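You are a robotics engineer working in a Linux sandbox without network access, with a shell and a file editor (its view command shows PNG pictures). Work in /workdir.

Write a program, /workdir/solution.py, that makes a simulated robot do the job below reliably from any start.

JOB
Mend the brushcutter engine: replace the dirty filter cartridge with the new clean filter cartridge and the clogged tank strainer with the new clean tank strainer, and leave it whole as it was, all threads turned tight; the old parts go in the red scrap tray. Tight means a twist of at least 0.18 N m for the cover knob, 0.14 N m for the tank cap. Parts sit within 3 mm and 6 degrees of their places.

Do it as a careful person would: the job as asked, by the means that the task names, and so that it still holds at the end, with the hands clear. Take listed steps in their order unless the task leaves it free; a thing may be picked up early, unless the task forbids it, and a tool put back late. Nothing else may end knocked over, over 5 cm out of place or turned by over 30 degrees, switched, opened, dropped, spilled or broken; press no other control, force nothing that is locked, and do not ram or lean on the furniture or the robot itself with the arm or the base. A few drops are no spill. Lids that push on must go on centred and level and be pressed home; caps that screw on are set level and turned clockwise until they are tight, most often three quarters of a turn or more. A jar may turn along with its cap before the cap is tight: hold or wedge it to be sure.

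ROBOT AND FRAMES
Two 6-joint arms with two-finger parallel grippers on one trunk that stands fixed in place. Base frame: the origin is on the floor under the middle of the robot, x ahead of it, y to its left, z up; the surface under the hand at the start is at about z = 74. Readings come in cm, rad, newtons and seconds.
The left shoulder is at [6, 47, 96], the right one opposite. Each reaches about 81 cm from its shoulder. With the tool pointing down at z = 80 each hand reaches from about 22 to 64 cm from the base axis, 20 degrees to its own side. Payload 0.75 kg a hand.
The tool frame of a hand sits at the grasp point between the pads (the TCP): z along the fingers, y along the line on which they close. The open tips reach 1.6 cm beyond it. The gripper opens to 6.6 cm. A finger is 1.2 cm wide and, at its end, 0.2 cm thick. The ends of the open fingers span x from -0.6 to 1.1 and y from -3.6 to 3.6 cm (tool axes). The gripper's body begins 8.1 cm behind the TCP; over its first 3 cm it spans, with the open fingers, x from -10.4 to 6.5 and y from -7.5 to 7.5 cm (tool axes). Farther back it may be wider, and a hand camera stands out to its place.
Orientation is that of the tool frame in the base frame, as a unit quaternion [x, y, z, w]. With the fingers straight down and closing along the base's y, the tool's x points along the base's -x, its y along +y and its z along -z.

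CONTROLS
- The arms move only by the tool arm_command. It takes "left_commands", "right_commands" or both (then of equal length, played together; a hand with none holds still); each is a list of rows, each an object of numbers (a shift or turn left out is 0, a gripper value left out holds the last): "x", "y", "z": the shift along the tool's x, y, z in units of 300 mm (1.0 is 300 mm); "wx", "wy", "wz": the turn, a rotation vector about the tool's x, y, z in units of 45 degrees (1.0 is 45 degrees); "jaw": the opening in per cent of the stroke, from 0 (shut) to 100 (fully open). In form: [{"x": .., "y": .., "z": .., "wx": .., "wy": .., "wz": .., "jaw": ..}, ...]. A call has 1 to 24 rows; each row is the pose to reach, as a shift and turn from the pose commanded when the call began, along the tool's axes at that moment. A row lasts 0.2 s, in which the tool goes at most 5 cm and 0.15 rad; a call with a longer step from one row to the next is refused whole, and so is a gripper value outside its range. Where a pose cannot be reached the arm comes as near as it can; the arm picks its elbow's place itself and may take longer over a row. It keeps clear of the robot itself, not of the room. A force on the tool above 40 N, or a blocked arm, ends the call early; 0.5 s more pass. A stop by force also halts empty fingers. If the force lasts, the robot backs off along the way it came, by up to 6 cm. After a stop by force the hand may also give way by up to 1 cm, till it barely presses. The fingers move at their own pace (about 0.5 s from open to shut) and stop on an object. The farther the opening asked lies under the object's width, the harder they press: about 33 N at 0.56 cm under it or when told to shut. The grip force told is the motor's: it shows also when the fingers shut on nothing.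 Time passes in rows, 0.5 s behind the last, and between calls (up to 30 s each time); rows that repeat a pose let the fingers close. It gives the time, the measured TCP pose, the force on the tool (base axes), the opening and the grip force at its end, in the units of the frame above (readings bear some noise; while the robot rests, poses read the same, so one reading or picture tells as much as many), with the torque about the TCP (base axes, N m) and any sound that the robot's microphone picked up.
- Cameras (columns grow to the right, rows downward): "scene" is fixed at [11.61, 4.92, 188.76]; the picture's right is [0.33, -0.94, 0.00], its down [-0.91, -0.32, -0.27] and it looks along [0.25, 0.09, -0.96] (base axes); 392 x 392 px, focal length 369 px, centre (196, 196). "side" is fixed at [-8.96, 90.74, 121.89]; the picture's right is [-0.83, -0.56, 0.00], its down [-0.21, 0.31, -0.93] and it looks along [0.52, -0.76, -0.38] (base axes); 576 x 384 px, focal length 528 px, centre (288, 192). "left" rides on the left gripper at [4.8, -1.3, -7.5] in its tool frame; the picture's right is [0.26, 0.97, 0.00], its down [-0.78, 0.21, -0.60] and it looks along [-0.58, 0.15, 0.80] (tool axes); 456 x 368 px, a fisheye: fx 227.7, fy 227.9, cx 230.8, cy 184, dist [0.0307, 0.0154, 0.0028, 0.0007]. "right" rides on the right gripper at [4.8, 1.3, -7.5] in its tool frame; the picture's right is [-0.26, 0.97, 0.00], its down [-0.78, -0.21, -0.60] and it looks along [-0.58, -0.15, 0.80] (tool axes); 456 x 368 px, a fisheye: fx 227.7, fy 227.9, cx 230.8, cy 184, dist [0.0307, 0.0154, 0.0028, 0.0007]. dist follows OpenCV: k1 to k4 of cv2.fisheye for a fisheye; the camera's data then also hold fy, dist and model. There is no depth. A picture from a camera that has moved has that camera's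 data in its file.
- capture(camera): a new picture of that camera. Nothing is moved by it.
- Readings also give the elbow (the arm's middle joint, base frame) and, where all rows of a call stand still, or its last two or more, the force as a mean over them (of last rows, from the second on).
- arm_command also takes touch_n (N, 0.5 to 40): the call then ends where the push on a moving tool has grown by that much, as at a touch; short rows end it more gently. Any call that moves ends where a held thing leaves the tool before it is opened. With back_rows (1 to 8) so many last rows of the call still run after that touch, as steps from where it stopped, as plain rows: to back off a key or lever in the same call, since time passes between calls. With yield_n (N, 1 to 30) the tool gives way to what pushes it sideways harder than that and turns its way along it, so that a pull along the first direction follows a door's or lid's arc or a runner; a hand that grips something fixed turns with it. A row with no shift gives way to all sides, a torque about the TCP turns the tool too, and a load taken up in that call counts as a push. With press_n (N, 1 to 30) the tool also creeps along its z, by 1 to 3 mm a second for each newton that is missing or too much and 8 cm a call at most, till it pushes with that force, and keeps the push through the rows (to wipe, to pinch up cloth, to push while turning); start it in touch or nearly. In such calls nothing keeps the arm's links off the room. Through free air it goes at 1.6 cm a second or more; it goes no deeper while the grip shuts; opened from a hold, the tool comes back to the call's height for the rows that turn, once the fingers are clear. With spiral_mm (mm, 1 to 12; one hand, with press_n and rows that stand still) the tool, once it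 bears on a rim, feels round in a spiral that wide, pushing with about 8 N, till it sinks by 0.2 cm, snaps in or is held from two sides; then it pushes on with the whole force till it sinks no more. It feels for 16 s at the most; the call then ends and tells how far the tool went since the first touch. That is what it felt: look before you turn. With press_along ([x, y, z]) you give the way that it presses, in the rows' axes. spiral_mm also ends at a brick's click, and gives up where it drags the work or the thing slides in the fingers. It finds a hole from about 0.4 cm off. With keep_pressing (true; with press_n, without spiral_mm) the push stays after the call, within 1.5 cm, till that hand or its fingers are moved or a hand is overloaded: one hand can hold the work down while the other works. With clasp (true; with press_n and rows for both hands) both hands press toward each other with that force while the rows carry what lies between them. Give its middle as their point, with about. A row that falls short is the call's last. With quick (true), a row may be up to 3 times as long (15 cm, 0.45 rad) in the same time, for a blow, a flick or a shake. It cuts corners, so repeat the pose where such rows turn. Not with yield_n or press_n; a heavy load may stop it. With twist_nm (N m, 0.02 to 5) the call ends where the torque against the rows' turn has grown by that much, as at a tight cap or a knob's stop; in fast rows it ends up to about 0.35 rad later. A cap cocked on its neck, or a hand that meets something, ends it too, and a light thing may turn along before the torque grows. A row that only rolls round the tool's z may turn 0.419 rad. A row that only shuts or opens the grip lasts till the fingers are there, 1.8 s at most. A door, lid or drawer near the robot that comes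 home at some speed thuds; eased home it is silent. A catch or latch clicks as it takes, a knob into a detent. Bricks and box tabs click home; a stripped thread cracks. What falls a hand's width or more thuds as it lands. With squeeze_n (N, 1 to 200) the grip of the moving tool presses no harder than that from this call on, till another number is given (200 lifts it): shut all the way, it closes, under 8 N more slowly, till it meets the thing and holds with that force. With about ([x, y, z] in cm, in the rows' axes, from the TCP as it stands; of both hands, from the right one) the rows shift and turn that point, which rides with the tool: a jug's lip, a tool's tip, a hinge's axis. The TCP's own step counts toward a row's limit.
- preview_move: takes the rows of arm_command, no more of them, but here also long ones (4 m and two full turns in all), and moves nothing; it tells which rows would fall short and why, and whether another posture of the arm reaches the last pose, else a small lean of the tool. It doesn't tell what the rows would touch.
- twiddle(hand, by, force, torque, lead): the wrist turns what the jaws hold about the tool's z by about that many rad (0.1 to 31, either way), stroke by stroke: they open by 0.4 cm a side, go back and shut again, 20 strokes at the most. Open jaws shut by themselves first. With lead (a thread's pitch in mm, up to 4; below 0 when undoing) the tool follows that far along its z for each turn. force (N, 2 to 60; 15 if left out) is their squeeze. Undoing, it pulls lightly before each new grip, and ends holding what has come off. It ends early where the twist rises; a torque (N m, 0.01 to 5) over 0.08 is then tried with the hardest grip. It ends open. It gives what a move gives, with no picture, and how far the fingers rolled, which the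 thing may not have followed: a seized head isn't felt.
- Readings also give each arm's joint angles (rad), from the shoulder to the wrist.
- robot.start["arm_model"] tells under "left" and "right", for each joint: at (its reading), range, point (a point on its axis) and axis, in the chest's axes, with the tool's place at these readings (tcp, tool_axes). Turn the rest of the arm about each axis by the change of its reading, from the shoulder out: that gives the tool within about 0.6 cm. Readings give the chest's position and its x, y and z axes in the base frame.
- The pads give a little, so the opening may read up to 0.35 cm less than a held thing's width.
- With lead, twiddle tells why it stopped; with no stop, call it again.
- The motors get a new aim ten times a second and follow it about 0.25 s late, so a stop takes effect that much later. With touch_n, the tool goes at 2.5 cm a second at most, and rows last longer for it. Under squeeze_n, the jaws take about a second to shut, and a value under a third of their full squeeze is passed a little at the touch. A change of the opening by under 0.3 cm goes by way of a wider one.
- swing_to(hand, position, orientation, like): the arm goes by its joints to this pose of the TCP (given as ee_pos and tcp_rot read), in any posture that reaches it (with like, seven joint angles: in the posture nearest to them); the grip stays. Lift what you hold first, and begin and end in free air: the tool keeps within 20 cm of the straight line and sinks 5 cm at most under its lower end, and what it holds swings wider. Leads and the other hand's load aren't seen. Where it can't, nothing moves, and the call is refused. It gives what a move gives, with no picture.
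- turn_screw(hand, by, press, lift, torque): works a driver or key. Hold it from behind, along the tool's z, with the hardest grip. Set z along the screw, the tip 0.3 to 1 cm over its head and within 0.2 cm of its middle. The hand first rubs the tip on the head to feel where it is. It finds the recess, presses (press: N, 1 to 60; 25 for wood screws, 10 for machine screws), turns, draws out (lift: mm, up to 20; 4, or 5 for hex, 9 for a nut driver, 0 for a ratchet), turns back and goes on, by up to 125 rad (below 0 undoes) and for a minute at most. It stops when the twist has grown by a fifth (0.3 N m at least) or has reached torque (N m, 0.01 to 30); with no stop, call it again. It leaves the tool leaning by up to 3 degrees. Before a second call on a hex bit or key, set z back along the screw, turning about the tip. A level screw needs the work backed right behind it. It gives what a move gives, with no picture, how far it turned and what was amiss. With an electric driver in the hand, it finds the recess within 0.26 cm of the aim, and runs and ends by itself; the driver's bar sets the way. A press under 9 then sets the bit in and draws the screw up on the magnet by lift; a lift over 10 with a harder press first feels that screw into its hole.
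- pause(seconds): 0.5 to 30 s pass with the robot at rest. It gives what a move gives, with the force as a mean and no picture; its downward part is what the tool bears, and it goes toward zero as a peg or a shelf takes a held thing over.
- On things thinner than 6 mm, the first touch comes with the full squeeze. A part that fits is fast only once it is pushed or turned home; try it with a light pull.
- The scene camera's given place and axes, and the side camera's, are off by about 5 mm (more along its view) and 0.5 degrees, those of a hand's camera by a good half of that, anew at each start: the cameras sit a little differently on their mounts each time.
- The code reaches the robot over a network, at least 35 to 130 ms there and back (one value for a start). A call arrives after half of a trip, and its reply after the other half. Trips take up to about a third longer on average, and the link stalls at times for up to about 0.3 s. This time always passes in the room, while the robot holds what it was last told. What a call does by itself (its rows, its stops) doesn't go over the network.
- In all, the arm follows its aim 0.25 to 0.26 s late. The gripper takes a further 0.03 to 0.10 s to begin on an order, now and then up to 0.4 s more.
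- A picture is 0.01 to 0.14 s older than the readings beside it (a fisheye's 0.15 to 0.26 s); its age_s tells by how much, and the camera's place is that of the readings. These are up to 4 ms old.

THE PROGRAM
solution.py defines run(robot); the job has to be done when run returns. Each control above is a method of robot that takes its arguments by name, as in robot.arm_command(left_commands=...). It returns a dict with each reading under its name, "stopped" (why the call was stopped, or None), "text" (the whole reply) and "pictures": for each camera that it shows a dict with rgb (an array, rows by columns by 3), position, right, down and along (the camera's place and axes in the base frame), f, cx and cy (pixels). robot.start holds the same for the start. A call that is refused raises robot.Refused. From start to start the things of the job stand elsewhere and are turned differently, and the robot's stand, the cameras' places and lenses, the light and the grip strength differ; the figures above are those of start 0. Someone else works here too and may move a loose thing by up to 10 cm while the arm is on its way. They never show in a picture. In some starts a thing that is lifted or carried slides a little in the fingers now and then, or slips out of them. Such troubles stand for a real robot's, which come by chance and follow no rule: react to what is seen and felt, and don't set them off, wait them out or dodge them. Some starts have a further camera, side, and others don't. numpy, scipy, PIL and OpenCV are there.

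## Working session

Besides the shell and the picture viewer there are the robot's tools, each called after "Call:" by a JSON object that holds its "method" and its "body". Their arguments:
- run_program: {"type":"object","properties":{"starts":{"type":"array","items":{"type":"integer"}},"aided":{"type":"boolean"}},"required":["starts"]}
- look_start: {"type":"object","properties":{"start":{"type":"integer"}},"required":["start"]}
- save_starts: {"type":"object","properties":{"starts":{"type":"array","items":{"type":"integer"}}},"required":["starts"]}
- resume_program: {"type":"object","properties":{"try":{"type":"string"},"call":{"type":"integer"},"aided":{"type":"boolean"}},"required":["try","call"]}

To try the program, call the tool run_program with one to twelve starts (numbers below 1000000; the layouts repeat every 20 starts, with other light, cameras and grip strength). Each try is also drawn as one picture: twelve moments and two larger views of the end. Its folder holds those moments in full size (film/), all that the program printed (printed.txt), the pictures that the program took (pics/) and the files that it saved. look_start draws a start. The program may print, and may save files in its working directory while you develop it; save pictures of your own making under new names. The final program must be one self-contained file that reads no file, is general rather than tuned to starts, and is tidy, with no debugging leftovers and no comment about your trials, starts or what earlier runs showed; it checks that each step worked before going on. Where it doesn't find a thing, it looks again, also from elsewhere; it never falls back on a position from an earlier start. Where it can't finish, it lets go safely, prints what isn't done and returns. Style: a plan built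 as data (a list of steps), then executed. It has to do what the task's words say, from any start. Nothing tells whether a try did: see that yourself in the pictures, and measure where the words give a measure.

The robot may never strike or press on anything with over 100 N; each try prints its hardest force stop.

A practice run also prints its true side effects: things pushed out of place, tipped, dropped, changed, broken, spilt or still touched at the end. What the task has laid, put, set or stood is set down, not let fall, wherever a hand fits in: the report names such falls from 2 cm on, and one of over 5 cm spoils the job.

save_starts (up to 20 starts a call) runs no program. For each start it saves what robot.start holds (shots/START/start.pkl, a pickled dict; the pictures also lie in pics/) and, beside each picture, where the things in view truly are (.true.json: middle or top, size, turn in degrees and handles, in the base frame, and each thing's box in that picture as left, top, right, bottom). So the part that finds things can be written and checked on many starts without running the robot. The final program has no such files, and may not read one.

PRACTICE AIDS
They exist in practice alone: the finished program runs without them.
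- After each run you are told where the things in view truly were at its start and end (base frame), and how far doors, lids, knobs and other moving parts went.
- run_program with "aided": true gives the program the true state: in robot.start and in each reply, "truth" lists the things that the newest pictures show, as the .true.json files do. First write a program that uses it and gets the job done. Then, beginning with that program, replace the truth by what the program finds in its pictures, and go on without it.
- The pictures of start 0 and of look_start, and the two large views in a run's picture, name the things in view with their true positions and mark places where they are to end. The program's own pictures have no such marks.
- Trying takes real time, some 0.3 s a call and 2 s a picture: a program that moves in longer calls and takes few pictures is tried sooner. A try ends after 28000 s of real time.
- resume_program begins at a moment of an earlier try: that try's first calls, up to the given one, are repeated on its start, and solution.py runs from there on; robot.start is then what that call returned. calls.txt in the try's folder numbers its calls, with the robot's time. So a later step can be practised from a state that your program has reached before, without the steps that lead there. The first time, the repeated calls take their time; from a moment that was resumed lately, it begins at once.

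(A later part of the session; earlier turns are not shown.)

Call:
{"method": "run_program", "body": {"starts": [302,306,307,310,312,315,318,319], "aided": false}}

```text
start 302: the program ran to its end; ended at 1865 s after 968 calls; force stops 0; side effects: none; picture: runs/033_start302/film.png
truly, at the start (base frame, cm): brushcutter engine middle [47.1, 6.1, 83.1], turned -84.0 degrees; clean filter cartridge middle [31.3, 18.4, 75.7], turned 120.0 degrees; clean tank strainer middle [42.7, 43.2, 76.1], turned -178.0 degrees; filter cover middle [48.1, -3.8, 86.5], turned -84.0 degrees; cover knob middle [48.2, -3.8, 90.5], turned -84.0 degrees; tank cap middle [44.5, 16.4, 84.1], turned -84.0 degrees; engine scrap top [49.9, -23.3, 74.4], turned -64.0 degrees; service parts tray middle [44.9, 33.1, 74.6], turned -92.0 degrees; red scrap tray middle [49.9, -23.3, 75.5], turned -64.0 degrees; engine service leaflet middle [72.7, 34.9, 87.3], turned -100.0 degrees
truly, at the end (base frame, cm): brushcutter engine middle [47.2, 5.9, 83.1], turned -84.0 degrees; clean filter cartridge middle [48.2, -4.0, 85.8], turned 77.0 degrees; clean tank strainer middle [44.7, 16.1, 82.9], turned 140.0 degrees; filter cover middle [48.2, -4.0, 86.5], turned -39.0 degrees; cover knob middle [48.2, -4.1, 90.5], turned -103.0 degrees; tank cap middle [44.6, 16.2, 84.1], turned -109.0 degrees; dirty filter cartridge middle [46.2, -21.7, 76.1], turned -101.0 degrees; clogged tank strainer middle [53.9, -24.5, 76.5], turned -73.0 degrees; engine scrap top [50.0, -23.3, 74.4], turned -64.0 degrees; service parts tray middle [44.9, 33.1, 74.6], turned -92.0 degrees
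Done: both parts are renewed and the engine is closed.

start 306: the program ran to its end; ended at 1820 s after 1010 calls; force stops 0; side effects: none; picture: runs/033_start306/film.png
truly, at the start (base frame, cm): brushcutter engine middle [45.4, 7.6, 83.1], turned -101.0 degrees; clean filter cartridge middle [47.3, 35.4, 76.1], turned -92.0 degrees; clean tank strainer middle [30.0, 28.8, 76.1], turned -66.0 degrees; filter cover middle [43.6, -2.3, 86.5], turned -101.0 degrees; cover knob middle [43.6, -2.3, 90.5], turned -101.0 degrees; tank cap middle [45.9, 18.2, 84.1], turned -101.0 degrees; engine scrap top [38.7, -22.9, 74.4], turned -83.0 degrees; red scrap tray middle [38.7, -22.9, 75.5], turned -83.0 degrees; service parts tray middle [44.0, 35.5, 74.6], turned -92.0 degrees
truly, at the end (base frame, cm): brushcutter engine middle [45.4, 7.3, 83.1], turned -100.0 degrees; clean filter cartridge middle [43.6, -2.6, 85.8], turned -46.0 degrees; clean tank strainer middle [45.9, 17.8, 82.9], turned -113.0 degrees; filter cover middle [43.5, -2.6, 86.5], turned -106.0 degrees; cover knob middle [43.6, -2.6, 90.5], turned -149.0 degrees; tank cap middle [45.8, 17.9, 84.1], turned -120.0 degrees; dirty filter cartridge middle [35.8, -20.3, 76.1], turned -146.0 degrees; clogged tank strainer middle [42.2, -25.4, 76.5], turned -111.0 degrees; engine scrap top [38.7, -22.9, 74.4], turned -83.0 degrees; service parts tray middle [44.0, 35.5, 74.6], turned -92.0 degrees; red scrap tray middle [38.7, -22.9, 75.5], turned -83.0 degrees
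fit clean strainer: the clean strainer isn't where it was expected
Done: both parts are renewed and the engine is closed.

start 307: the program ran to its end; ended at 1505 s after 800 calls; force stops 0; side effects: none; picture: runs/033_start307/film.png
truly, at the start (base frame, cm): brushcutter engine middle [34.3, 12.4, 83.1], turned -94.0 degrees; clean filter cartridge middle [48.5, 22.5, 75.7], turned -90.0 degrees; clean tank strainer middle [50.3, 33.5, 76.1], turned -117.0 degrees; filter cover middle [33.6, 2.4, 86.5], turned -94.0 degrees; cover knob middle [33.6, 2.4, 90.5], turned -94.0 degrees; tank cap middle [33.6, 23.0, 84.1], turned -94.0 degrees; engine scrap top [41.6, -17.5, 74.4], turned -90.0 degrees; red scrap tray middle [41.6, -17.5, 75.5], turned -90.0 degrees; service parts tray middle [33.5, 40.4, 74.6], turned -105.0 degrees
truly, at the end (base frame, cm): brushcutter engine middle [33.3, 12.5, 83.1], turned -98.0 degrees; clean filter cartridge middle [31.8, 2.6, 85.8], turned -140.0 degrees; clean tank strainer middle [33.4, 23.1, 82.9], turned -141.0 degrees; filter cover middle [31.9, 2.6, 86.5], turned -94.0 degrees; cover knob middle [31.8, 2.6, 90.5], turned 147.0 degrees; tank cap middle [33.3, 23.1, 84.1], turned -125.0 degrees; dirty filter cartridge middle [38.7, -14.7, 76.1], turned -136.0 degrees; clogged tank strainer middle [44.5, -20.2, 76.5], turned -153.0 degrees; engine scrap top [41.6, -17.5, 74.4], turned -90.0 degrees; service parts tray middle [33.5, 40.4, 74.6], turned -105.0 degrees
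Done: both parts are renewed and the engine is closed.

start 310: the program ran to its end; ended at 1578 s after 906 calls; force stops 0; side effects: none; picture: runs/033_start310/film.png
truly, at the start (base frame, cm): brushcutter engine middle [41.9, 7.5, 83.1], turned -83.0 degrees; clean filter cartridge middle [30.2, 31.9, 75.7], turned -130.0 degrees; clean tank strainer middle [34.4, 43.7, 76.1], turned 56.0 degrees; filter cover middle [43.0, -2.4, 86.5], turned -83.0 degrees; cover knob middle [43.0, -2.4, 90.5], turned -83.0 degrees; tank cap middle [39.1, 17.8, 84.1], turned -83.0 degrees; engine scrap top [47.8, -21.4, 74.4], turned -84.0 degrees; service parts tray middle [41.3, 33.8, 74.6], turned -88.0 degrees
truly, at the end (base frame, cm): brushcutter engine middle [41.7, 7.2, 83.1], turned -84.0 degrees; clean filter cartridge middle [42.9, -2.6, 85.8], turned -132.0 degrees; clean tank strainer middle [39.2, 17.6, 82.9], turned 12.0 degrees; filter cover middle [42.8, -2.6, 86.5], turned -84.0 degrees; cover knob middle [42.8, -2.7, 90.5], turned -126.0 degrees; tank cap middle [39.1, 17.5, 84.1], turned -106.0 degrees; dirty filter cartridge middle [44.6, -19.1, 76.1], turned -148.0 degrees; clogged tank strainer middle [50.9, -23.8, 76.5], turned -83.0 degrees; engine scrap top [47.8, -21.4, 74.4], turned -84.0 degrees; service parts tray middle [41.3, 33.8, 74.6], turned -88.0 degrees
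Done: both parts are renewed and the engine is closed.

start 312: the program ran to its end; ended at 1646 s after 914 calls; force stops 0; side effects: none; picture: runs/033_start312/film.png
truly, at the start (base frame, cm): brushcutter engine middle [46.1, 11.4, 83.1], turned -98.0 degrees; clean filter cartridge middle [44.9, 44.5, 76.1], turned -64.0 degrees; clean tank strainer middle [57.8, 35.1, 76.1], turned -177.0 degrees; filter cover middle [44.8, 1.5, 86.5], turned -98.0 degrees; cover knob middle [44.8, 1.5, 90.5], turned -98.0 degrees; tank cap middle [46.0, 22.0, 84.1], turned -98.0 degrees; engine scrap top [48.3, -19.3, 74.4], turned -73.0 degrees; red scrap tray middle [48.3, -19.3, 75.5], turned -73.0 degrees; service parts tray middle [43.8, 41.7, 74.6], turned -112.0 degrees
truly, at the end (base frame, cm): brushcutter engine middle [45.3, 11.1, 83.1], turned -101.0 degrees; clean filter cartridge middle [43.5, 1.3, 85.8], turned -45.0 degrees; clean tank strainer middle [45.8, 21.6, 82.9], turned 172.0 degrees; filter cover middle [43.4, 1.3, 86.5], turned -108.0 degrees; cover knob middle [43.5, 1.3, 90.5], turned -96.0 degrees; tank cap middle [45.7, 21.7, 84.1], turned -124.0 degrees; dirty filter cartridge middle [45.1, -17.1, 76.1], turned -142.0 degrees; clogged tank strainer middle [51.7, -21.1, 76.5], turned 174.0 degrees; engine scrap top [48.3, -19.3, 74.4], turned -73.0 degrees; service parts tray middle [43.8, 41.7, 74.6], turned -112.0 degrees
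Done: both parts are renewed and the engine is closed.

start 315: the program ran to its end; ended at 1836 s after 1026 calls; force stops 0; side effects: none; picture: runs/033_start315/film.png
truly, at the start (base frame, cm): brushcutter engine middle [47.9, 8.1, 83.1], turned -95.0 degrees; clean filter cartridge middle [30.4, 19.7, 75.7], turned 98.0 degrees; clean tank strainer middle [54.0, 28.1, 76.1], turned -12.0 degrees; filter cover middle [47.0, -1.9, 86.5], turned -95.0 degrees; cover knob middle [47.0, -1.9, 90.5], turned -95.0 degrees; tank cap middle [47.4, 18.6, 84.1], turned -95.0 degrees; engine scrap top [44.6, -21.9, 74.4], turned -60.0 degrees; red scrap tray middle [44.6, -21.9, 75.5], turned -60.0 degrees; service parts tray middle [42.5, 34.0, 74.6], turned -90.0 degrees
truly, at the end (base frame, cm): brushcutter engine middle [48.0, 7.8, 83.1], turned -95.0 degrees; clean filter cartridge middle [47.1, -2.1, 85.8], turned 146.0 degrees; clean tank strainer middle [47.5, 18.3, 82.9], turned -55.0 degrees; filter cover middle [47.1, -2.1, 86.5], turned -96.0 degrees; cover knob middle [47.1, -2.2, 90.5], turned -77.0 degrees; tank cap middle [47.4, 18.4, 84.1], turned -117.0 degrees; dirty filter cartridge middle [40.9, -20.7, 76.1], turned -87.0 degrees; clogged tank strainer middle [48.4, -22.6, 76.5], turned -165.0 degrees; engine scrap top [44.7, -21.8, 74.4], turned -60.0 degrees; service parts tray middle [42.5, 34.0, 74.6], turned -90.0 degrees; red scrap tray middle [44.7, -21.8, 75.5], turned -60.0 degrees
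fit cover knob: the cover knob isn't where it was expected
Done: both parts are renewed and the engine is closed.

start 318: the program ran to its end; ended at 1772 s after 1033 calls; force stops 0; side effects: none; picture: runs/033_start318/film.png
truly, at the start (base frame, cm): brushcutter engine middle [45.6, 7.9, 83.1], turned -82.0 degrees; clean filter cartridge middle [41.4, 35.3, 76.1], turned -83.0 degrees; clean tank strainer middle [55.8, 34.6, 76.1], turned -119.0 degrees; filter cover middle [47.0, -2.1, 86.5], turned -82.0 degrees; cover knob middle [47.0, -2.1, 90.5], turned -82.0 degrees; tank cap middle [42.7, 18.1, 84.1], turned -82.0 degrees; engine scrap top [47.1, -23.2, 74.4], turned -119.0 degrees; service parts tray middle [38.2, 34.9, 74.6], turned -83.0 degrees; red scrap tray middle [47.1, -23.2, 75.5], turned -119.0 degrees; engine service leaflet middle [73.1, 34.2, 87.3], turned -81.0 degrees
truly, at the end (base frame, cm): brushcutter engine middle [45.9, 7.4, 83.1], turned -82.0 degrees; clean filter cartridge middle [47.3, -2.4, 85.8], turned -80.0 degrees; clean tank strainer middle [42.9, 17.6, 82.9], turned -83.0 degrees; filter cover middle [47.4, -2.4, 86.5], turned -79.0 degrees; cover knob middle [47.3, -2.5, 90.5], turned -96.0 degrees; tank cap middle [42.9, 17.6, 84.1], turned -106.0 degrees; dirty filter cartridge middle [48.2, -27.0, 76.1], turned -107.0 degrees; clogged tank strainer middle [45.8, -19.6, 76.5], turned -148.0 degrees; engine scrap top [47.1, -23.2, 74.4], turned -119.0 degrees; service parts tray middle [38.2, 34.9, 74.6], turned -83.0 degrees; red scrap tray middle [47.1, -23.2, 75.5], turned -119.0 degrees
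scrap clogged strainer: the clogged strainer isn't where it was expected
Done: both parts are renewed and the engine is closed.

start 319: the program ran to its end; ended at 1376 s after 767 calls; force stops 0; side effects: none; picture: runs/033_start319/film.png
truly, at the start (base frame, cm): brushcutter engine middle [39.2, 6.5, 83.1], turned -98.0 degrees; clean filter cartridge middle [55.5, 18.7, 75.7], turned -83.0 degrees; clean tank strainer middle [29.6, 36.2, 76.1], turned 49.0 degrees; filter cover middle [37.9, -3.5, 86.5], turned -98.0 degrees; cover knob middle [37.9, -3.5, 90.5], turned -98.0 degrees; tank cap middle [39.1, 17.1, 84.1], turned -98.0 degrees; engine scrap top [45.2, -24.8, 74.4], turned -82.0 degrees; red scrap tray middle [45.2, -24.8, 75.5], turned -82.0 degrees; service parts tray middle [44.1, 37.9, 74.6], turned -85.0 degrees
truly, at the end (base frame, cm): brushcutter engine middle [39.2, 6.4, 83.1], turned -97.0 degrees; clean filter cartridge middle [38.0, -3.4, 85.8], turned -11.0 degrees; clean tank strainer middle [39.1, 17.0, 82.9], turned 11.0 degrees; filter cover middle [37.9, -3.5, 86.5], turned -104.0 degrees; cover knob middle [37.9, -3.5, 90.5], turned 158.0 degrees; tank cap middle [39.0, 17.0, 84.1], turned -118.0 degrees; dirty filter cartridge middle [41.9, -22.5, 76.1], turned -147.0 degrees; clogged tank strainer middle [48.8, -26.9, 76.5], turned 175.0 degrees; engine scrap top [45.2, -24.8, 74.4], turned -82.0 degrees; service parts tray middle [44.1, 37.9, 74.6], turned -85.0 degrees; red scrap tray middle [45.2, -24.8, 75.5], turned -82.0 degrees
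Done: both parts are renewed and the engine is closed.
```

View /workdir/runs/033_start302/film.png

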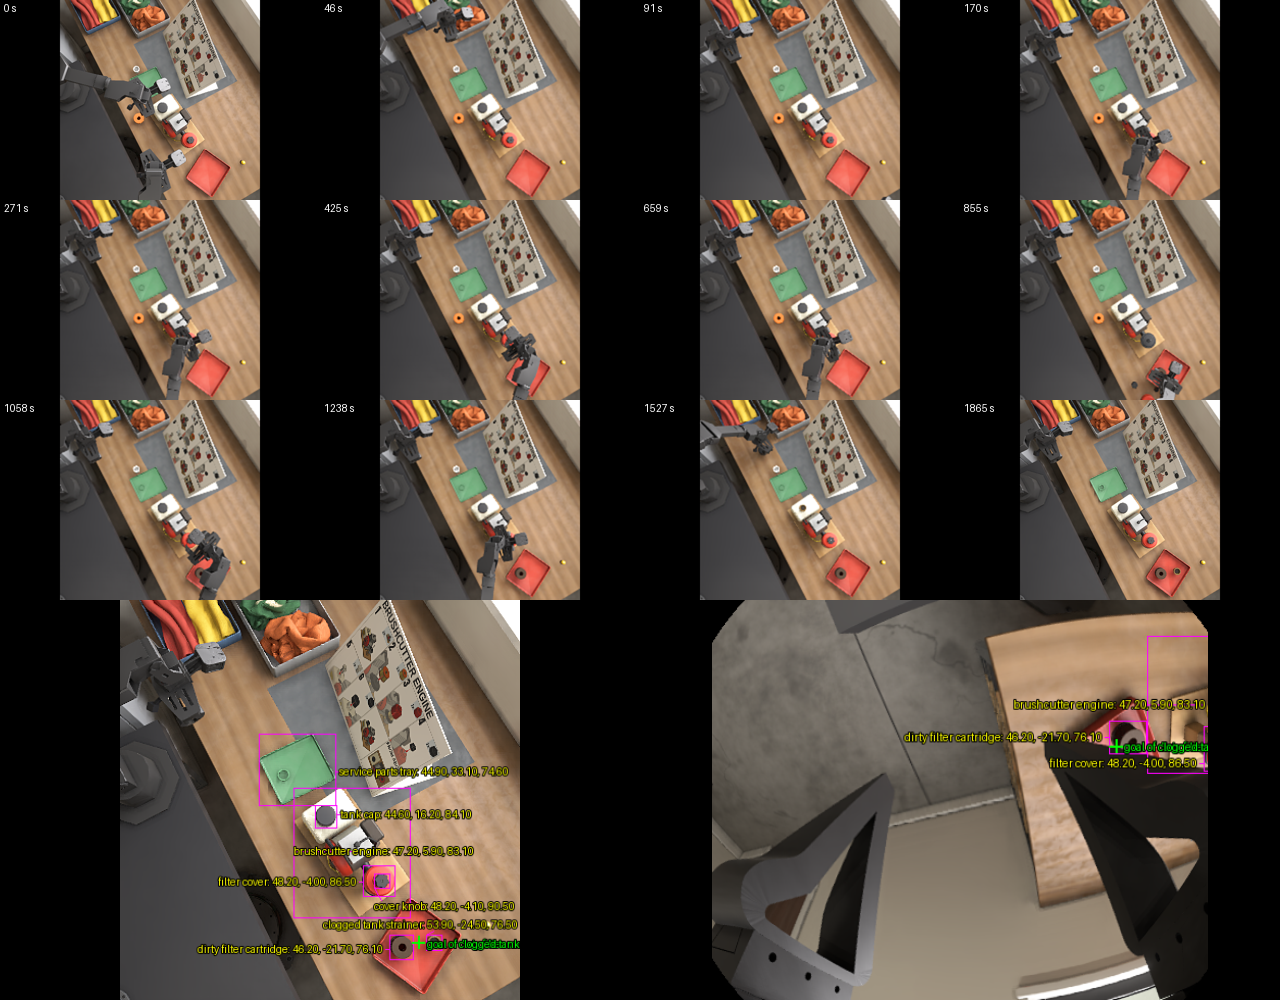

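```bash
cd /workdir && ls; ls src dev; cat NOTES* notes* 2>/dev/null | head -100; ls runs/033_start302; cat runs/033_start302/printed.txt; sed -n 1,260p solution.py
```

```text
data
dev
pics
runs
shots
solution.py
src
start0
tmp
dev:
askew.py
bench.py
bench2.py
bites.py
body.py
body2.py
calls.py
clean.py
common.py
cover.py
data.py
devlog.py
draw.py
drops.py
dyn.py
e1.py
e2.py
e3.py
e4.py
e5.py
e5b.py
e6.py
e7.py
e8.py
e9.py
ed.py
evalcal.py
evalscene.py
events.py
gripmap.py
groups.py
kin0.py
lib0.py
maps.py
margin.py
mkdata.py
mkresume.py
mock.py
offline.py
openings.py
perch.py
prof.py
puts.py
recal.py
release.py
replay.py
seats.py
sfm.py
shares.py
sheet.py
slides.py
tints.py
trace.py
vis0.py

src:
00_head.py
10_geom.py
20_arm.py
30_calib.py
40_vision.py
50_scene.py
60_route.py
70_job.py
calls.txt
film
film.png
pics
printed.txt
solution.py
Done: both parts are renewed and the engine is closed.
"""Service the brushcutter engine: renew its filter cartridge and its tank strainer.

The hand cameras first survey the bench, which calibrates both arms, finds the things and maps the free space.
Then the steps of PLAN are run; each is checked by sight and by force, and tried again if it did not work.
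Lengths are in cm and angles in rad, in the base frame.
"""
from copy import copy
from dataclasses import dataclass, field, replace
from itertools import islice, pairwise, product
from types import SimpleNamespace

import cv2
import numpy as np
from scipy import ndimage
from scipy.sparse import coo_matrix
from scipy.sparse.csgraph import connected_components
from scipy.spatial.transform import Rotation

PLAN = [
    ("take off", "cover knob"),
    ("take off", "filter cover"),
    ("scrap", "dirty cartridge"),
    ("fit", "clean cartridge"),
    ("fit", "filter cover"),
    ("fit", "cover knob"),
    ("tighten", "cover knob"),
    ("take off", "tank cap"),
    ("scrap", "clogged strainer"),
    ("fit", "clean strainer"),
    ("fit", "tank cap"),
    ("tighten", "tank cap"),
]
# The attempts at a step, by the swivel (degrees) that the hands favour: the later ones come at the work from other sides.
ATTEMPTS = (0, 0, 0, 50, -50, 100, -100, 0)

DEG, TURN = np.pi / 180, 2 * np.pi
UPRIGHT, ASKEW = 5 * DEG, 12 * DEG
UP = np.array([0.0, 0.0, 1.0])
BENCH = 74.0
ROBOT_FRONT, ROBOT_TOP = 18.2, 84.0  # the block that a hand has to leave free for the robot's own body
ON_ENGINE, ON_BENCH, IN_TRAY = "on the engine", "on the bench", "in the scrap tray"
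IN_HAND, PERCHED, LOST = "in the hand", "perched on something", "lost"

# The arms: reach from shoulder to wrist, least bend of the wrist, and the joints' give (constant, and per N m of load).
REACH, EASY_REACH, WRIST_BEND = 58.3, 57.2, 0.25
LINK_WEIGHTS = np.array([7.8, 7.4, 9.8])
SAG = np.radians([[0, -0.05, -0.8, 0, 0, 0], [0, -0.13, 0.11, -0.5, -0.5, 0]])
FRICTION = np.radians([[0.1, 0.19, 0.0, 0.14, 0.15, 0.15], [0, 0.07, 0.11, 0.4, 0.4, 0]])
ERROR_SPREAD = np.r_[np.radians([0.6, 0.5, 0.5, 2.2, 2.2, 2.2] + [0.1] * 3), [0.02] * 3, np.radians([0.4] * 3), [0.25] * 3]

# The gripper, in its tool frame, and the forces (N) that it works with.
STROKE = 6.6
FINGERS_DOWN = np.diag([-1.0, 1.0, -1.0])
PINCH = np.array([0.5, 0, 0.9])
FINGER_OUTLINE = np.array([(1.58, 4.21, -1.14), (1.02, 3.22, 1.45), (0.06, 3.19, 1.37), (-1.44, 3.58, -3.09)])
FINGER_HULL = np.array([(1.1, 3.15, 1.55), (0, 3.1, 1.5), (1.1, 3.5, 1.55), (2.4, 5.2, -4), (2.9, 3.6, -4.8), (2.9, 6, -5),
                        (-2.6, 3.8, -5.6), (-2.6, 3.8, -7), (2, 7, -7)])
SQUEEZE, FULL_SQUEEZE, TOUCH_PUSH, FAST_PULL = 25, 200, 4, 8

# How far off its grasp a hand looks at a part, by what steps it feels its way down, and how widely it rubs round a seat.
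STAND_OFF, SINK, RUBS = 4.0, 0.35, (0.18, 0.22, 0.3, 0.2)

# The shares of a thing's edges that make a faint and a clear sighting, and how far a loose thing may have been moved.
FAINT, CLEAR, STRAY = 0.4, 0.6, 12


class Failed(Exception):
    """A step did not work."""


class Missed(Failed):
    """Only the aim was off; everything is still where it was seen."""


class Resisted(Failed):
    """A turn of the tool was ended by the torque against it."""


# ---------------------------------------------------------------- geometry

def turn(vector):
    return Rotation.from_rotvec(vector).as_matrix()


def turn_vector(matrix):
    return Rotation.from_matrix(matrix).as_rotvec()


def orthonormal(matrix):
    u, _, v = np.linalg.svd(np.array(matrix, float))
    return u @ v


def length(v):
    return np.linalg.norm(v, axis=-1)


def unit(v):
    return v / length(v)[..., None]


def skew(v):
    return np.cross(np.eye(3), v[..., None, :])


def bearing(v):
    return np.arctan2(v[1], v[0])


def wrap(angle, period=2 * np.pi):
    return (angle + period / 2) % period - period / 2


def circle(radius, level=0.0, count=24):
    angles = np.linspace(0, 2 * np.pi, count, endpoint=False)
    return np.c_[radius * np.cos(angles), radius * np.sin(angles), np.full(count, level)]


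def lattice(*ranges, step):
    """Points at most a step apart that fill a box, given by its ranges in x, y and z."""
    axes = [np.linspace(low, high, int(np.ceil((high - low) / step)) + 1) for low, high in ranges]
    return np.stack(np.meshgrid(*axes, indexing="ij"), -1).reshape(-1, 3)


class Pose:
    """A place p and axes R (columns) in an outer frame."""

    def __init__(self, p=(0, 0, 0), R=np.eye(3)):
        self.p, self.R = np.array(p, float), np.array(R, float)

    def __mul__(self, other):
        return Pose(self.p + self.R @ other.p, self.R @ other.R)

    def inverse(self):
        return Pose(-self.p @ self.R, self.R.T)

    def outer(self, points):
        return np.asarray(points, float) @ self.R.T + self.p

    def inner(self, points):
        return (np.asarray(points, float) - self.p) @ self.R

    def shifted(self, by):
        return Pose(self.p + by, self.R)

    def raised(self, by):
        return self.shifted(by * UP)

    def turned(self, vector, about):
        R = turn(vector)
        return Pose(about + R @ (self.p - about), R @ self.R)

    def toward(self, other, share):
        return Pose(self.p + share * (other.p - self.p), turn(share * turn_vector(other.R @ self.R.T)) @ self.R)

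    def error_to(self, other):
        return np.r_[other.p - self.p, turn_vector(other.R @ self.R.T)]

    @property
    def tilt(self):
        return np.arccos(np.clip(self.R[2, 2], -1, 1))

    @property
    def tipping(self):
        """The shortest turn that lays the vertical along its z axis."""
        return np.cross(UP, self.R[:, 2]) / np.sinc(self.tilt / np.pi)


class Picture:
    """An image with its lens and the pose of its camera."""

    def __init__(self, data, arm=None):
        self.rgb = np.ascontiguousarray(data["rgb"], np.uint8)
        self.colour = self.rgb.astype(np.float32)
        self.focal = np.array([data["f"], data.get("fy", data["f"])], float)
        self.middle = np.array([data["cx"], data["cy"]], float) - 0.5
        self.fisheye = np.r_[np.array(data["dist"])[::-1], 1.0] if data.get("model") == "fisheye" else None
        self.told = Pose(data["position"], orthonormal([data["right"], data["down"], data["along"]]).T)
        self.pose, self.arm = self.told, arm
        self.clear = np.zeros(self.rgb.shape[:2], np.float32)
        self.clear[2:-2, 2:-2] = 1
        if arm:
            self.joints, self.opening = arm.joints, arm.opening
            self.place()

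    def place(self):
        """Set the camera where the arm's calibration puts it, and mask the fingers."""
        self.tool = self.arm.pose_at(self.joints)
        self.pose = self.tool * self.arm.mount
        rows, columns = np.indices(self.clear.shape)
        self.clear[2:-2, 2:-2] = (np.hypot(columns - self.middle[0], rows - self.middle[1]) < 1.08 * self.focal[0])[2:-2, 2:-2]
        finger = FINGER_HULL - (0, (STROKE - self.opening) / 2, 0)
        for sign in (-1, 1):
            self.hide(self.tool.outer(finger * (1, sign, 1)))

    def hide(self, points):
        """Mask what lies behind the hull of the points."""
        cv2.fillConvexPoly(self.clear, cv2.convexHull(self.pixels(points).round().astype(np.int32)), 0)

    def lens(self, points):
        """Pixels of points given in the camera's frame."""
        if self.fisheye is None:
            return points[..., :2] / np.maximum(points[..., 2:], 1e-3) * self.focal + self.middle
        off_axis = length(points[..., :2]) + 1e-12
        angle = np.arctan2(off_axis, points[..., 2])
        stretch = angle * np.polyval(self.fisheye, angle ** 2) / off_axis
        return points[..., :2] * stretch[..., None] * self.focal + self.middle

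    def pixels(self, points):
        return self.lens(self.pose.inner(points))

    def sample(self, image, pixels):
        grid = np.clip(pixels, -9, 9999).astype(np.float32)
        if grid.ndim == 2:
            return self.sample(image, grid[None])[0]
        return cv2.remap(image, grid[..., 0], grid[..., 1], cv2.INTER_LINEAR)

    def colours(self, points):
        """The colours at the points, and which of the points are in view."""
        pixels = self.pixels(points)
        return self.sample(self.colour, pixels), self.sample(self.clear, pixels) > 0.99


# ---------------------------------------------------------------- arms

class Chain:
    """The nominal kinematics of an arm's six moving joints."""

    MOVING = [0, 1, 3, 4, 5, 6]

    def __init__(self, model, chest):
        self.at = np.array(model["at"])[self.MOVING]
        self.range = np.array(model["range"])[self.MOVING]
        self.points = chest.outer(model["point"])[self.MOVING]
        self.axes = unit(np.array(model["axis"])[self.MOVING] @ chest.R.T)
        self.tool = chest * Pose(model["tcp"], orthonormal(model["tool_axes"]).T)

    def frames(self, joints):
        """The tool's pose, and a point on and the direction of each joint's axis."""
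        moved, points, axes = Pose(), [], []
        for point, axis, R in zip(self.points, self.axes, turn(self.axes * (joints - self.at)[:, None])):
            points.append(moved.outer(point))
            axes.append(moved.R @ axis)
            moved = moved * Pose(point - R @ point, R)
        return moved * self.tool, np.array(points), np.array(axes)

    def pose(self, joints):
        return self.frames(joints)[0]

    def jacobian(self, joints):
        pose, points, axes = self.frames(joints)
        return pose, np.vstack([np.cross(axes, pose.p - points).T, axes.T])

    def solve(self, goal, joints):
        joints = np.array(joints, float)
        for _ in range(40):
            pose, J = self.jacobian(joints)
            error = pose.error_to(goal)
            if abs(error).max() < 1e-5:
                break
```

```bash
cd /workdir && sed -n 260,760p solution.py
```

```text
                break
            step = np.linalg.solve(J.T @ J + 1e-5 * np.eye(6), J.T @ error)
            joints += step / max(1.0, abs(step).max() / 0.3)
        return joints

    def slack(self, joints):
        """How far a command must lead each joint: for its sag, and either way for its friction."""
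        pose, points, axes = self.frames(joints)
        centres = np.array([points[1:3].mean(0), (points[2] + points[4]) / 2, points[4] + 9 * pose.R[:, 2]])
        moments = np.cross(centres[None] - points[:, None], -np.outer(LINK_WEIGHTS, UP) / 100)
        load = np.array([moments[j, first:].sum(0) @ axes[j] for j, first in enumerate((0, 0, 1, 2, 2, 2))])
        return SAG[0] + SAG[1] * load, FRICTION[0] + FRICTION[1] * abs(load)


class Arm:
    """One arm: its calibration, its readings and moves that allow for sag and friction."""

    def __init__(self, robot, side):
        self.robot, self.side, start = robot, side, robot.start
        self.chain = Chain(start["arm_model"][side], Pose(start["chest position"], orthonormal(start["chest axes"]).T))
        self.shoulder = self.chain.points[1]
        self.hand_length = length(self.chain.tool.p - self.chain.points[4])
        self.told_mount = self.chain.tool.inverse() * Picture(start["pictures"][side]).told
        self.seen_mount = self.told_mount
        self.calibrate(np.zeros(len(ERROR_SPREAD)))
        self.read(start)
        self.play = np.zeros(6)
        self.command, self.meant = self.command_for(self.joints), self.joints

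    def calibrate(self, errors):
        """Errors: six joint offsets, the camera's turn and shift, the arm base's turn and shift."""
        self.errors = errors
        self.mount = Pose(errors[9:12], turn(errors[6:9])) * self.seen_mount
        self.base = Pose().turned(errors[12:15], self.shoulder).shifted(errors[15:18])

    def camera_jacobian(self, joints):
        """The camera's turn and shift for a change in each of the errors."""
        tool, points, axes = self.chain.frames(joints + self.errors[:6])
        eye, none, one = tool.outer(self.mount.p), np.zeros((3, 3)), np.eye(3)
        return np.block([[axes.T, tool.R, none, one, none],
                         [np.cross(axes, eye - points).T, skew(tool.p - eye) @ tool.R, tool.R, skew(self.shoulder - eye), one]])

    def pose_at(self, joints):
        return self.base * self.chain.pose(joints + self.errors[:6])

    @property
    def pose(self):
        return self.pose_at(self.joints)

    def joints_for(self, pose, near):
        return self.chain.solve(self.base.inverse() * pose, near + self.errors[:6]) - self.errors[:6]

    def stretch(self, pose):
        """The distance from the shoulder to the wrist."""
        return length(pose.p - self.hand_length * pose.R[:, 2] - self.base.outer(self.shoulder))

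    def aimed(self, point, lean=0.0, swivel=0.0):
        """Tool axes that point down, lean away from the shoulder and are then swivelled about the vertical."""
        return turn((bearing(point - self.shoulder) + swivel) * UP) @ turn([0, -lean, 0]) @ FINGERS_DOWN

    def swivel(self, pose):
        return wrap(bearing(pose.R[:, 1]) - np.pi / 2 - bearing(pose.p - self.shoulder))

    def in_reach(self, pose):
        """The pose, leant away from the shoulder as far as it takes to be reached with ease."""
        across = unit(np.cross(pose.p - self.shoulder, UP))
        leant = [pose.turned(angle * DEG * across, pose.p) for angle in range(0, 50, 2)]
        return next((pose for pose in leant if self.stretch(pose) < EASY_REACH), leant[-1])

    def reaches(self, *path):
        """Whether the arm takes the poses with its wrist bent, well inside its reach and its joints' ranges."""
        if max(map(self.stretch, path)) > REACH:
            return False
        hand = self.chain.axes[0, 2]
        joints = np.array([hand * bearing(path[0].p - self.shoulder), 0.5, 1.4, 0, 1.2, -hand * self.swivel(path[0])])
        for pose in path:
            joints = self.joints_for(pose, joints)
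            if joints[4] < WRIST_BEND or ((self.chain.range - joints[:, None]) * (-1, 1)).min() < 0.08:
                return False
        return True

    def stand_off(self, grasp):
        """The pose from which the hand looks at a part: as straight over its grasp as the arm reaches."""
        poses = [grasp.shifted(STAND_OFF * unit(share * UP - (1 - share) * grasp.R[:, 2])) for share in (1, 0.7, 0.35, 0)]
        return next(filter(self.reaches, poses), poses[-1])

    def read(self, reply):
        def value(name):
            return np.array(reply[f"{self.side}_{name}"], float)

        joints = value("joint angles")[Chain.MOVING]
        pose, J = self.chain.jacobian(joints)
        self.joints = joints + J[:3].T @ np.linalg.solve(J[:3] @ J[:3].T + 100 * np.eye(3), value("ee_pos") - pose.p)
        self.opening, self.force, self.torque = float(value("grip_width")), value("contact_force"), value("torque")

    def steady(self):
        """Wait till the arm has stopped creeping."""
        for _ in range(4):
            before = self.pose.p
            self.read(self.robot.pause(seconds=0.6))
            if length(self.pose.p - before) < 0.025:
                return

    def look(self):
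        self.steady()
        return Picture(self.robot.capture(camera=self.side)["pictures"][self.side], self)

    def command_for(self, joints):
        sag, friction = self.chain.slack(joints)
        return self.chain.pose(joints + sag + friction * self.play)

    def send(self, commands, jaw=None, **options):
        """Play commanded poses as one call."""
        rows = []
        for command in commands:
            step = self.command.inverse() * command
            values = np.r_[step.p / 30, turn_vector(step.R) / (np.pi / 4)]
            rows.append(dict(zip(("x", "y", "z", "wx", "wy", "wz"), values.tolist())))
            if jaw is not None:
                rows[-1]["jaw"] = float(np.clip(100 * jaw / STROKE, 0, 100))
        reply = self.robot.arm_command(**{self.side + "_commands": rows}, **options)
        self.read(reply)
        self.command = self.chain.pose(self.joints) if reply["stopped"] else commands[-1]
        if reply["stopped"]:
            raise (Resisted if "torque" in reply["stopped"] else Failed)(reply["stopped"])

    def follow(self, path, onward=False, rest=0, **options):
        """Lead the tool through poses, one to a row; onward: from where the last path was meant to end."""
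        joints, last, commands = self.meant if onward else self.joints, self.command, []
        limit = np.array([4.8, 0.145]) * (3 if options.get("quick") else 1)
        for pose in path:
            before, joints = joints, self.joints_for(pose, joints)
            self.play = np.clip(self.play + (joints - before) / (0.08 * DEG), -1, 1)
            command = self.command_for(joints)
            parts = int(max(length(last.error_to(command).reshape(2, 3)) / limit)) + 1
            commands += [last.toward(command, (k + 1) / parts) for k in range(parts)]
            last = command
        self.meant = joints
        commands += [last] * rest
        for chunk in np.array_split(np.array(commands), -(-len(commands) // 24)):
            self.send(list(chunk), **options)

    def line(self, start, *goals, step=3.5, swing=0.12):
        """Poses on the straight lines from the start through the goals."""
        path = []
        for start, goal in pairwise((start, *goals)):
            spin = UP * np.diff([bearing(pose.p - self.shoulder) + self.swivel(pose) for pose in (start, goal)])
            unspun = goal.turned(-spin, goal.p)
            shift, tip = length(start.error_to(unspun).reshape(2, 3))
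            parts = int(max(shift / step, np.hypot(tip, spin[2]) / swing)) + 1
            for share in np.arange(1, parts + 1) / parts:
                pose = start.toward(unspun, share)
                path.append(pose.turned(share * spin, pose.p))
        return path

    def move(self, *goals, step=3.5, swing=0.12, rest=1):
        """Move through free air, and learn from the result where the command stands; a stretched arm is slow to arrive."""
        rest += int(2 * np.clip(self.stretch(goals[-1]) - 51, 0, 6))
        self.follow(self.line(self.pose, *goals, step=step, swing=swing), rest=rest, quick=swing > 0.14)
        expected = self.command_for(self.joints)
        self.command = Pose(self.command.toward(expected, 0.7).p, self.command.toward(expected, 0.3).R)

    def approach(self, goal, within):
        """Come down to the goal in stages, so that the joints' friction always acts the same way."""
        for _ in range(3):
            for height in (1.2, 0.5, 0):
                self.move(goal.raised(height), step=1, rest=2)
            miss = length((goal.p - self.pose.p) * (1, 1, 0.5))
            if miss < within:
                return
        if miss > 0.6:
            raise Failed(f"the {self.side} hand doesn't get to its place")

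    def guide(self, path, **options):
        """Follow a path that begins where the tool is, with the load that it bears now."""
        self.command = self.command_for(self.joints)
        self.follow(path, **options)

    def lift(self, by):
        """Pull straight up; tells whether the tool came freely."""
        self.guide(self.line(self.pose, self.pose.raised(by), step=0.5), rest=1)
        return self.force[2] > -FAST_PULL

    def lower(self, goal, rubs=()):
        """Go down till the tool bears on something; tells whether that is at the goal.

        Where it is held up above the goal, it rubs round in spirals of these radii to find the way in.
        """
        touch, rubs = np.clip(self.force[2], 1.5, 3.5) + TOUCH_PUSH, list(rubs)
        self.command, self.meant = self.command_for(self.joints), self.joints
        height = self.pose.p[2] - goal.p[2]
        while height > -1.3:
            height -= SINK
            self.follow([goal.raised(height)], onward=True)
            if self.force[2] > touch:
                height = self.pose.p[2] - goal.p[2]
                if height < 0.45 - 0.06 * len(rubs) or not rubs:
                    return height < 0.45
                height, angles = height - SINK, np.linspace(0, 2 * TURN, 24)
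                spiral = rubs.pop(0) * np.sin(angles / 4) * np.exp(1j * angles)
                self.follow([goal.shifted([at.real, at.imag, height]) for at in spiral], onward=True)
        return False

    def ease(self):
        """Take back the push, so that the tool stays where it is when the fingers open."""
        self.play = np.zeros(6)
        self.follow([self.pose])

    def jaws(self, opening, force=SQUEEZE):
        self.send([self.command], jaw=opening, squeeze_n=force)

    def twist_about(self, point):
        """The torque on the tool (N m) about the vertical through the point, anticlockwise."""
        return self.torque[2] + np.cross(self.pose.p - point, self.force)[2] / 100


# ---------------------------------------------------------------- self-calibration

def features(picture):
    """SIFT features of the picture as a camera looking straight down would see it."""
    half, focal = 330, 200.0
    grid = np.indices((2 * half + 1,) * 2).transpose(1, 2, 0)
    pixels = picture.lens(np.dstack([(grid - half) / focal, -np.ones(grid.shape[:2])]) @ picture.pose.R)
    grey = cv2.cvtColor(picture.sample(picture.rgb, pixels), cv2.COLOR_RGB2GRAY)
    clear = picture.sample(cv2.erode(picture.clear, np.ones((15, 15))), pixels) > 0.99
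    points, codes = cv2.SIFT_create(contrastThreshold=0.006).detectAndCompute(grey, clear.astype(np.uint8))
    keep = [k for k, point in enumerate(points) if point.size < 9]
    places = np.array([points[k].pt[::-1] for k in keep]).reshape(-1, 2) - 0.25
    flat = (places - half) / focal
    return SimpleNamespace(flat=flat, rays=unit(np.c_[flat, -np.ones(len(flat))]) @ picture.pose.R,
                           codes=codes[keep] if keep else [], angles=np.array([points[k].angle for k in keep]))


def matches(a, b):
    """Pairs of features that look alike and agree with one motion of the camera."""
    if min(len(a.codes), len(b.codes)) < 12:
        return []
    pairs = np.array([(m.queryIdx, m.trainIdx) for m, other in cv2.BFMatcher().knnMatch(a.codes, b.codes, 2)
                      if m.distance < 0.75 * other.distance
                      and abs(wrap(a.angles[m.queryIdx] - b.angles[m.trainIdx], 360)) < 25])
    if len(pairs) < 12:
        return []
    _, good = cv2.findEssentialMat(a.flat[pairs[:, 0]], b.flat[pairs[:, 1]], np.eye(3), cv2.RANSAC, 0.999, 0.0035)
    return pairs[good.ravel() > 0] if good is not None and good.sum() >= 10 else []


def tracks(pictures):
    """Sightings of the same spots from several places: picture numbers, spot numbers and rays."""
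    found = [features(picture) for picture in pictures]
    first = np.cumsum([0] + [len(f.flat) for f in found])
    links = np.array([(first[i] + m, first[j] + n) for i in range(len(found)) for j in range(i)
                      for m, n in matches(found[i], found[j])]).reshape(-1, 2)
    _, label = connected_components(coo_matrix((np.ones(len(links)), links.T), (first[-1],) * 2), directed=False)
    view = np.repeat(np.arange(len(found)), np.diff(first))
    eyes = np.array([picture.pose.p for picture in pictures])
    keep = np.zeros(len(label), bool)
    for spot in np.flatnonzero(np.bincount(label) >= 2):
        views = view[label == spot]
        keep[label == spot] = len(set(views)) == len(views) and np.ptp(eyes[views], axis=0).max() > 3
    return view[keep], np.unique(label[keep], return_inverse=True)[1], np.vstack([f.rays for f in found])[keep]


def find_mount(arm, pictures):
    """Find where the camera sits on the hand from the open fingers, which stay sharp in the mean of its pictures."""
    edges = [pair for sign in (-1, 1) for pair in pairwise(FINGER_OUTLINE * (1, sign, 1))]
    shares = np.linspace(0.12, 0.88, 16)
    points, next_points = (np.vstack([a + np.outer(shares + on, b - a) for a, b in edges]) for on in (0, 0.01))
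    fingers = SimpleNamespace(points=points, next_points=next_points, visible=lambda eye: True)
    mean = copy(pictures[0])
    mean.colour, mean.clear, mean.pose = np.mean([p.colour for p in pictures], 0), np.ones_like(mean.clear), arm.told_mount
    pose = fit(mean, fingers, Pose(), [1.0] * 3 + [0.8 * DEG] * 3, reaches=(16, 10, 6, 3, 1.5, 1))
    if pose.score < 0.7:
        raise Failed(f"the {arm.side} camera doesn't show its fingers")
    arm.seen_mount = pose.inverse() * arm.told_mount
    arm.calibrate(arm.errors)


def calibrate(arms, pictures):
    """Find both arms' errors by bundle adjustment, with the bench top as the level.

    Returns the spots that were seen and the remaining doubt about the hands' tilt (rad).
    """
    view, spot, rays = tracks(pictures)
    if len(view) < 100:
        return np.zeros((0, 3)), np.inf
    size, count = len(ERROR_SPREAD), spot.max() + 1
    prior = np.tile(ERROR_SPREAD ** -2.0, len(arms))

    def summed(values):
        total = np.zeros((count,) + values.shape[1:])
        np.add.at(total, spot, values)
        return total

    spots = None
    for step in range(50):
        poses = [p.arm.pose_at(p.joints) * p.arm.mount for p in pictures]
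        eyes = np.array([pose.p for pose in poses])[view]
        seen = np.einsum("nij,nj->ni", np.array([pose.R for pose in poses])[view], rays)
        if spots is None:
            spots = summed(eyes + seen * ((BENCH + 3 - eyes[:, 2]) / seen[:, 2])[:, None]) / np.bincount(spot)[:, None]
        twists = np.zeros((len(pictures), 6, len(prior)))
        for twist, picture in zip(twists, pictures):
            first = arms.index(picture.arm) * size
            twist[:, first:first + size] = picture.arm.camera_jacobian(picture.joints)
        way = unit(spots[spot] - eyes)
        noise = max(0.4, 20 * 0.8 ** step) / pictures[0].focal[0]
        weight = 1 / np.hypot(noise, length(way - seen))[:, None, None]
        miss = (way - seen)[:, :, None] * weight
        by_spot = (np.eye(3) - way[:, :, None] * way[:, None]) / length(spots[spot] - eyes)[:, None, None] * weight
        by_error = np.concatenate([skew(seen) * weight, -by_spot], 2) @ twists[view]
        normal = summed(by_spot @ by_spot) + 0.01 * np.eye(3)
        pull, coupling = summed(by_spot @ miss), summed(by_spot @ by_error)
        doubt = np.sqrt(np.linalg.inv(normal)[:, 2, 2])
        if step >= 22:
            height = spots[:, 2] - BENCH
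            free_height = height - np.linalg.solve(normal, pull)[:, 2, 0]
            band = np.hypot(max(0.1, 0.8 * 0.88 ** (step - 22)), doubt)
            on_bench = np.exp(-0.5 * (free_height / band) ** 2) * (doubt < 0.4) / band ** 2
            normal[:, 2, 2] += on_bench
            pull[:, 2, 0] += on_bench * height
        inverse = np.linalg.inv(normal)
        errors = np.concatenate([arm.errors for arm in arms])
        reduced = (np.einsum("nki,nkj->ij", by_error, by_error) + np.diag(prior)
                   - np.einsum("nki,nkj->ij", coupling, inverse @ coupling))
        slope = (by_error * miss).sum((0, 1)) + prior * errors - (coupling * (inverse @ pull)).sum((0, 1))
        change = -np.linalg.solve(reduced, slope)
        spots -= np.clip((inverse @ (pull + coupling @ change[:, None]))[..., 0], -5, 5)
        for arm, own in zip(arms, (errors + change).reshape(-1, size)):
            arm.calibrate(own)
    for picture in pictures:
        picture.place()
    tilt = twists[:, :2] @ np.linalg.inv(reduced) @ twists[:, :2].transpose(0, 2, 1)
    sure = (summed(1.0 * (length(way - seen) < 2 * noise)) >= 3) & (doubt < 0.5)
    return spots[sure], np.sqrt(np.trace(tilt, axis1=1, axis2=2).max())


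# ---------------------------------------------------------------- finding things by their edges

def hsv(colours):
    flat = np.float32(colours).reshape(-1, 1, 3) / 255
    return np.moveaxis(cv2.cvtColor(flat, cv2.COLOR_RGB2HSV).reshape(np.shape(colours)), -1, 0)


@dataclass
class Tint:
    """A range of colours: a hue and its tolerance in degrees, and limits of saturation and brightness."""

    hue: tuple = (0, 180)
    saturation: tuple = (0, 1)
    brightness: tuple = (0, 1)
    share: float = 0.4  # of a face that shows them, at the least

    def fits(self, colours):
        hue, saturation, brightness = hsv(colours)
        return ((abs(wrap(hue - self.hue[0], 360)) <= self.hue[1]) & (saturation == np.clip(saturation, *self.saturation))
                & (brightness == np.clip(brightness, *self.brightness)))


class Shape:
    """The edges of a thing, with the origin in the middle of its top.

    rings: (radius, level) of the edges that show; face: a ring that shows the thing's colour;
    profile: the radius' factor by angle and level; yaws: the turns (degrees) that look different.
    """

    def __init__(self, rings, face, profile=lambda angle, level: 1, yaws=(0,)):
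        self.rings, self.face, self.profile, self.yaws = np.array(rings, float), circle(*face), profile, yaws
        self.radius = self.rings[:, 0].max()
        ring, angle = np.array([(k, a) for k, (radius, _) in enumerate(rings)
                                for a in np.linspace(0, 2 * np.pi, int(12 + 24 * radius), endpoint=False)]).T
        radius, level = self.rings[ring.astype(int)].T
        self.points, self.next_points = self.outline(radius, level, angle), self.outline(radius, level, angle + 0.01)

    def outline(self, radius, level, angle):
        radius = radius * self.profile(angle, level)
        return np.c_[radius * np.cos(angle), radius * np.sin(angle), level + 0 * angle]

    def visible(self, eye):
        """Which edge points the thing itself doesn't hide from an eye in its own frame."""
        seen = np.ones(len(self.points), bool)
        for radius, level in self.rings:
            share = (level - self.points[:, 2]) / (eye[2] - self.points[:, 2])
            x, y, _ = (self.points + share[:, None] * (eye - self.points)).T
            seen &= (share <= 0) | (np.hypot(x, y) > radius * self.profile(np.arctan2(y, x), level))
        return seen


def edge_profiles(picture, shape, pose, steps):
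    """The shape's edge points in view, their normals in the picture, and the strength of the edges at steps along these."""
    pixels = picture.pixels(pose.outer(shape.points))
    along = unit(picture.pixels(pose.outer(shape.next_points)) - pixels)[:, None]
    across = along[..., ::-1] * (1, -1)
    lines = pixels[:, None] + steps[:, None] * across
    colours = np.array([[picture.sample(picture.colour, lines + side * across + k * along) for k in (-1, 0, 1)]
                        for side in (-0.7, 0.7)])
    contrast, slant = length((colours[1] - colours[0]).mean(0)), length((colours[:, 2] - colours[:, 0]).mean(0))
    peaks = (contrast == cv2.dilate(contrast, np.ones((1, 5)))) & (contrast > 4 + 1.5 * slant)
    peaks[:, [0, -1]] = False
    overexposed = colours.mean((0, 1, -1)).min(1) > 235
    seen = shape.visible(pose.inner(picture.pose.p)) & (picture.sample(picture.clear, pixels) > 0.99) & ~overexposed
    return shape.points[seen], across[seen, 0], (peaks * np.sqrt(contrast))[seen]


def fit(picture, shape, guess, spread, reaches):
    """Fit the shape's edges to the picture; spread: the doubt about the guess in x, y, z and about x, y, z.

    The pose comes with a score, the share of the edges in view that are there.
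    """
    def moved(change):
        return guess.turned(change[3:], guess.p).shifted(change[:3])

    def offsets(change):
        return (picture.pixels(moved(change).outer(points)) * across).sum(1)

    change, prior = np.zeros(6), np.array(spread, float) ** -2
    for reach in reaches:
        steps = np.arange(-2 * reach, 2 * reach + 0.01, 0.25)
        points, across, strength = edge_profiles(picture, shape, moved(change), steps)
        slopes = (np.array([offsets(change + step) for step in 1e-4 * np.eye(6)]) - offsets(change)).T / 1e-4
        apart = np.tile(steps, (len(points), 1))
        for noise in np.geomspace(0.8, 0.4, 6) * reach:
            share = strength * np.exp(-0.5 * (apart / noise) ** 2)
            share /= share.sum(1, keepdims=True) + 2
            step = np.linalg.solve(slopes.T * share.sum(1) @ slopes + np.diag(prior),
                                   slopes.T @ (share * apart).sum(1) - prior * change)
            change, apart = change + step, apart - (slopes @ step)[:, None]
    pose = moved(change)
    pose.score = (strength * (abs(apart) < 0.6)).any(1).sum() / max(len(points), 0.35 * len(shape.points))
    return pose


def level_grid(centre, span, cell):
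    steps = np.arange(-span, span + cell / 2, cell)
    return centre + np.stack(np.meshgrid(steps, steps, [0], indexing="ij"), -1)[:, :, 0]


def likely_poses(picture, shape, guess, span, cells, count):
    """Poses level with the guess and within span of it at which the picture's edges run like the shape's."""
    cell, eye, half = shape.radius / cells, picture.pose.p, 2 * cells
    centre = guess.outer(shape.rings[0, 1] * UP)
    grid = level_grid(centre, span + 1.5 * shape.radius, cell)
    colour, clear = picture.colours(grid)
    down, right = np.gradient(cv2.GaussianBlur(colour, (0, 0), 0.8), axis=(0, 1))
    edges = ((down + 1j * right) ** 2).sum(2)
    edges *= clear / (abs(edges) + 20)
    poses = [guess * Pose(R=turn(yaw * DEG * UP)) for yaw in shape.yaws]
    scores = []
    for pose in poses:
        rays = pose.outer([shape.points, shape.next_points])[:, shape.visible(pose.inner(eye))] - eye
        first, second = (eye - centre + rays * (centre - eye)[2] / rays[..., 2:])[..., :2] / cell + half
        template = np.zeros((2 * half + 1,) * 2, complex)
        np.add.at(template, tuple(np.clip(first.round(), 0, 2 * half).astype(int).T), -(unit(second - first) @ (1, 1j)) ** 2)
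        scores.append(sum(cv2.filter2D(part(edges), -1, part(template) / len(first), borderType=cv2.BORDER_CONSTANT)
                          for part in (np.real, np.imag)))
    score, best = np.max(scores, 0) * (length(grid - centre) <= span), np.argmax(scores, 0)
    peaks = np.argwhere((score == cv2.dilate(score, np.ones((5, 5)))) & (score > 0.1))
    return [poses[best[at]].shifted(grid[at] - centre) for at in sorted(map(tuple, peaks), key=lambda at: -score[at])[:count]]


# ---------------------------------------------------------------- the things and the bench

@dataclass
class Thread:
    pitch: float
    length: float  # the angle from tight to free
    tight: float  # N m
    undone: float = 0.0


@dataclass(eq=False)
class Thing:
    """Something that the cameras can find; its pose is that of the middle of its top."""

    name: str
    place: str
    tint: Tint
    shape: Shape
    height: float
    seat: str = ""  # what it is stacked on in the engine
    level: float = 0.0  # how high its top is there over the bench
    rise: float = 0.0  # the lift that frees it from there
    mouth: float = 0.0  # the lift up to which it fits closely
    width: float = 0.0  # the fingers' opening when they hold it
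    bite: float = 0.0  # how far down its side they reach
    thread: Thread = None
    pose: Pose = None

    def hull(self, pose):
        angles = np.linspace(0, TURN, 48, endpoint=False)
        return pose.outer(np.vstack([self.shape.outline(self.shape.radius, level, angles) for level in (0, -self.height)]))

    def fills(self, arm):
        """Whether the fingers stand as wide as they do with a full grip on it."""
        return abs(arm.opening - self.width) < 0.28

    def best_fit(self, picture, guesses, tilt=0.003):
        """The pose close to one of the guesses at which most of the thing's edges show, or None if too few do."""
        poses = [fit(picture, self.shape, close, (1, 1, 0.3, tilt, tilt, 0.2), reaches)
                 for guess in guesses for close in likely_poses(picture, self.shape, guess, 0.8, 24, 2)
                 for reaches in ((4, 2.5, 1.5, 1), (2, 1.5, 1))]
        return max((pose for pose in poses if pose.score > FAINT), key=lambda pose: pose.score, default=None)
```

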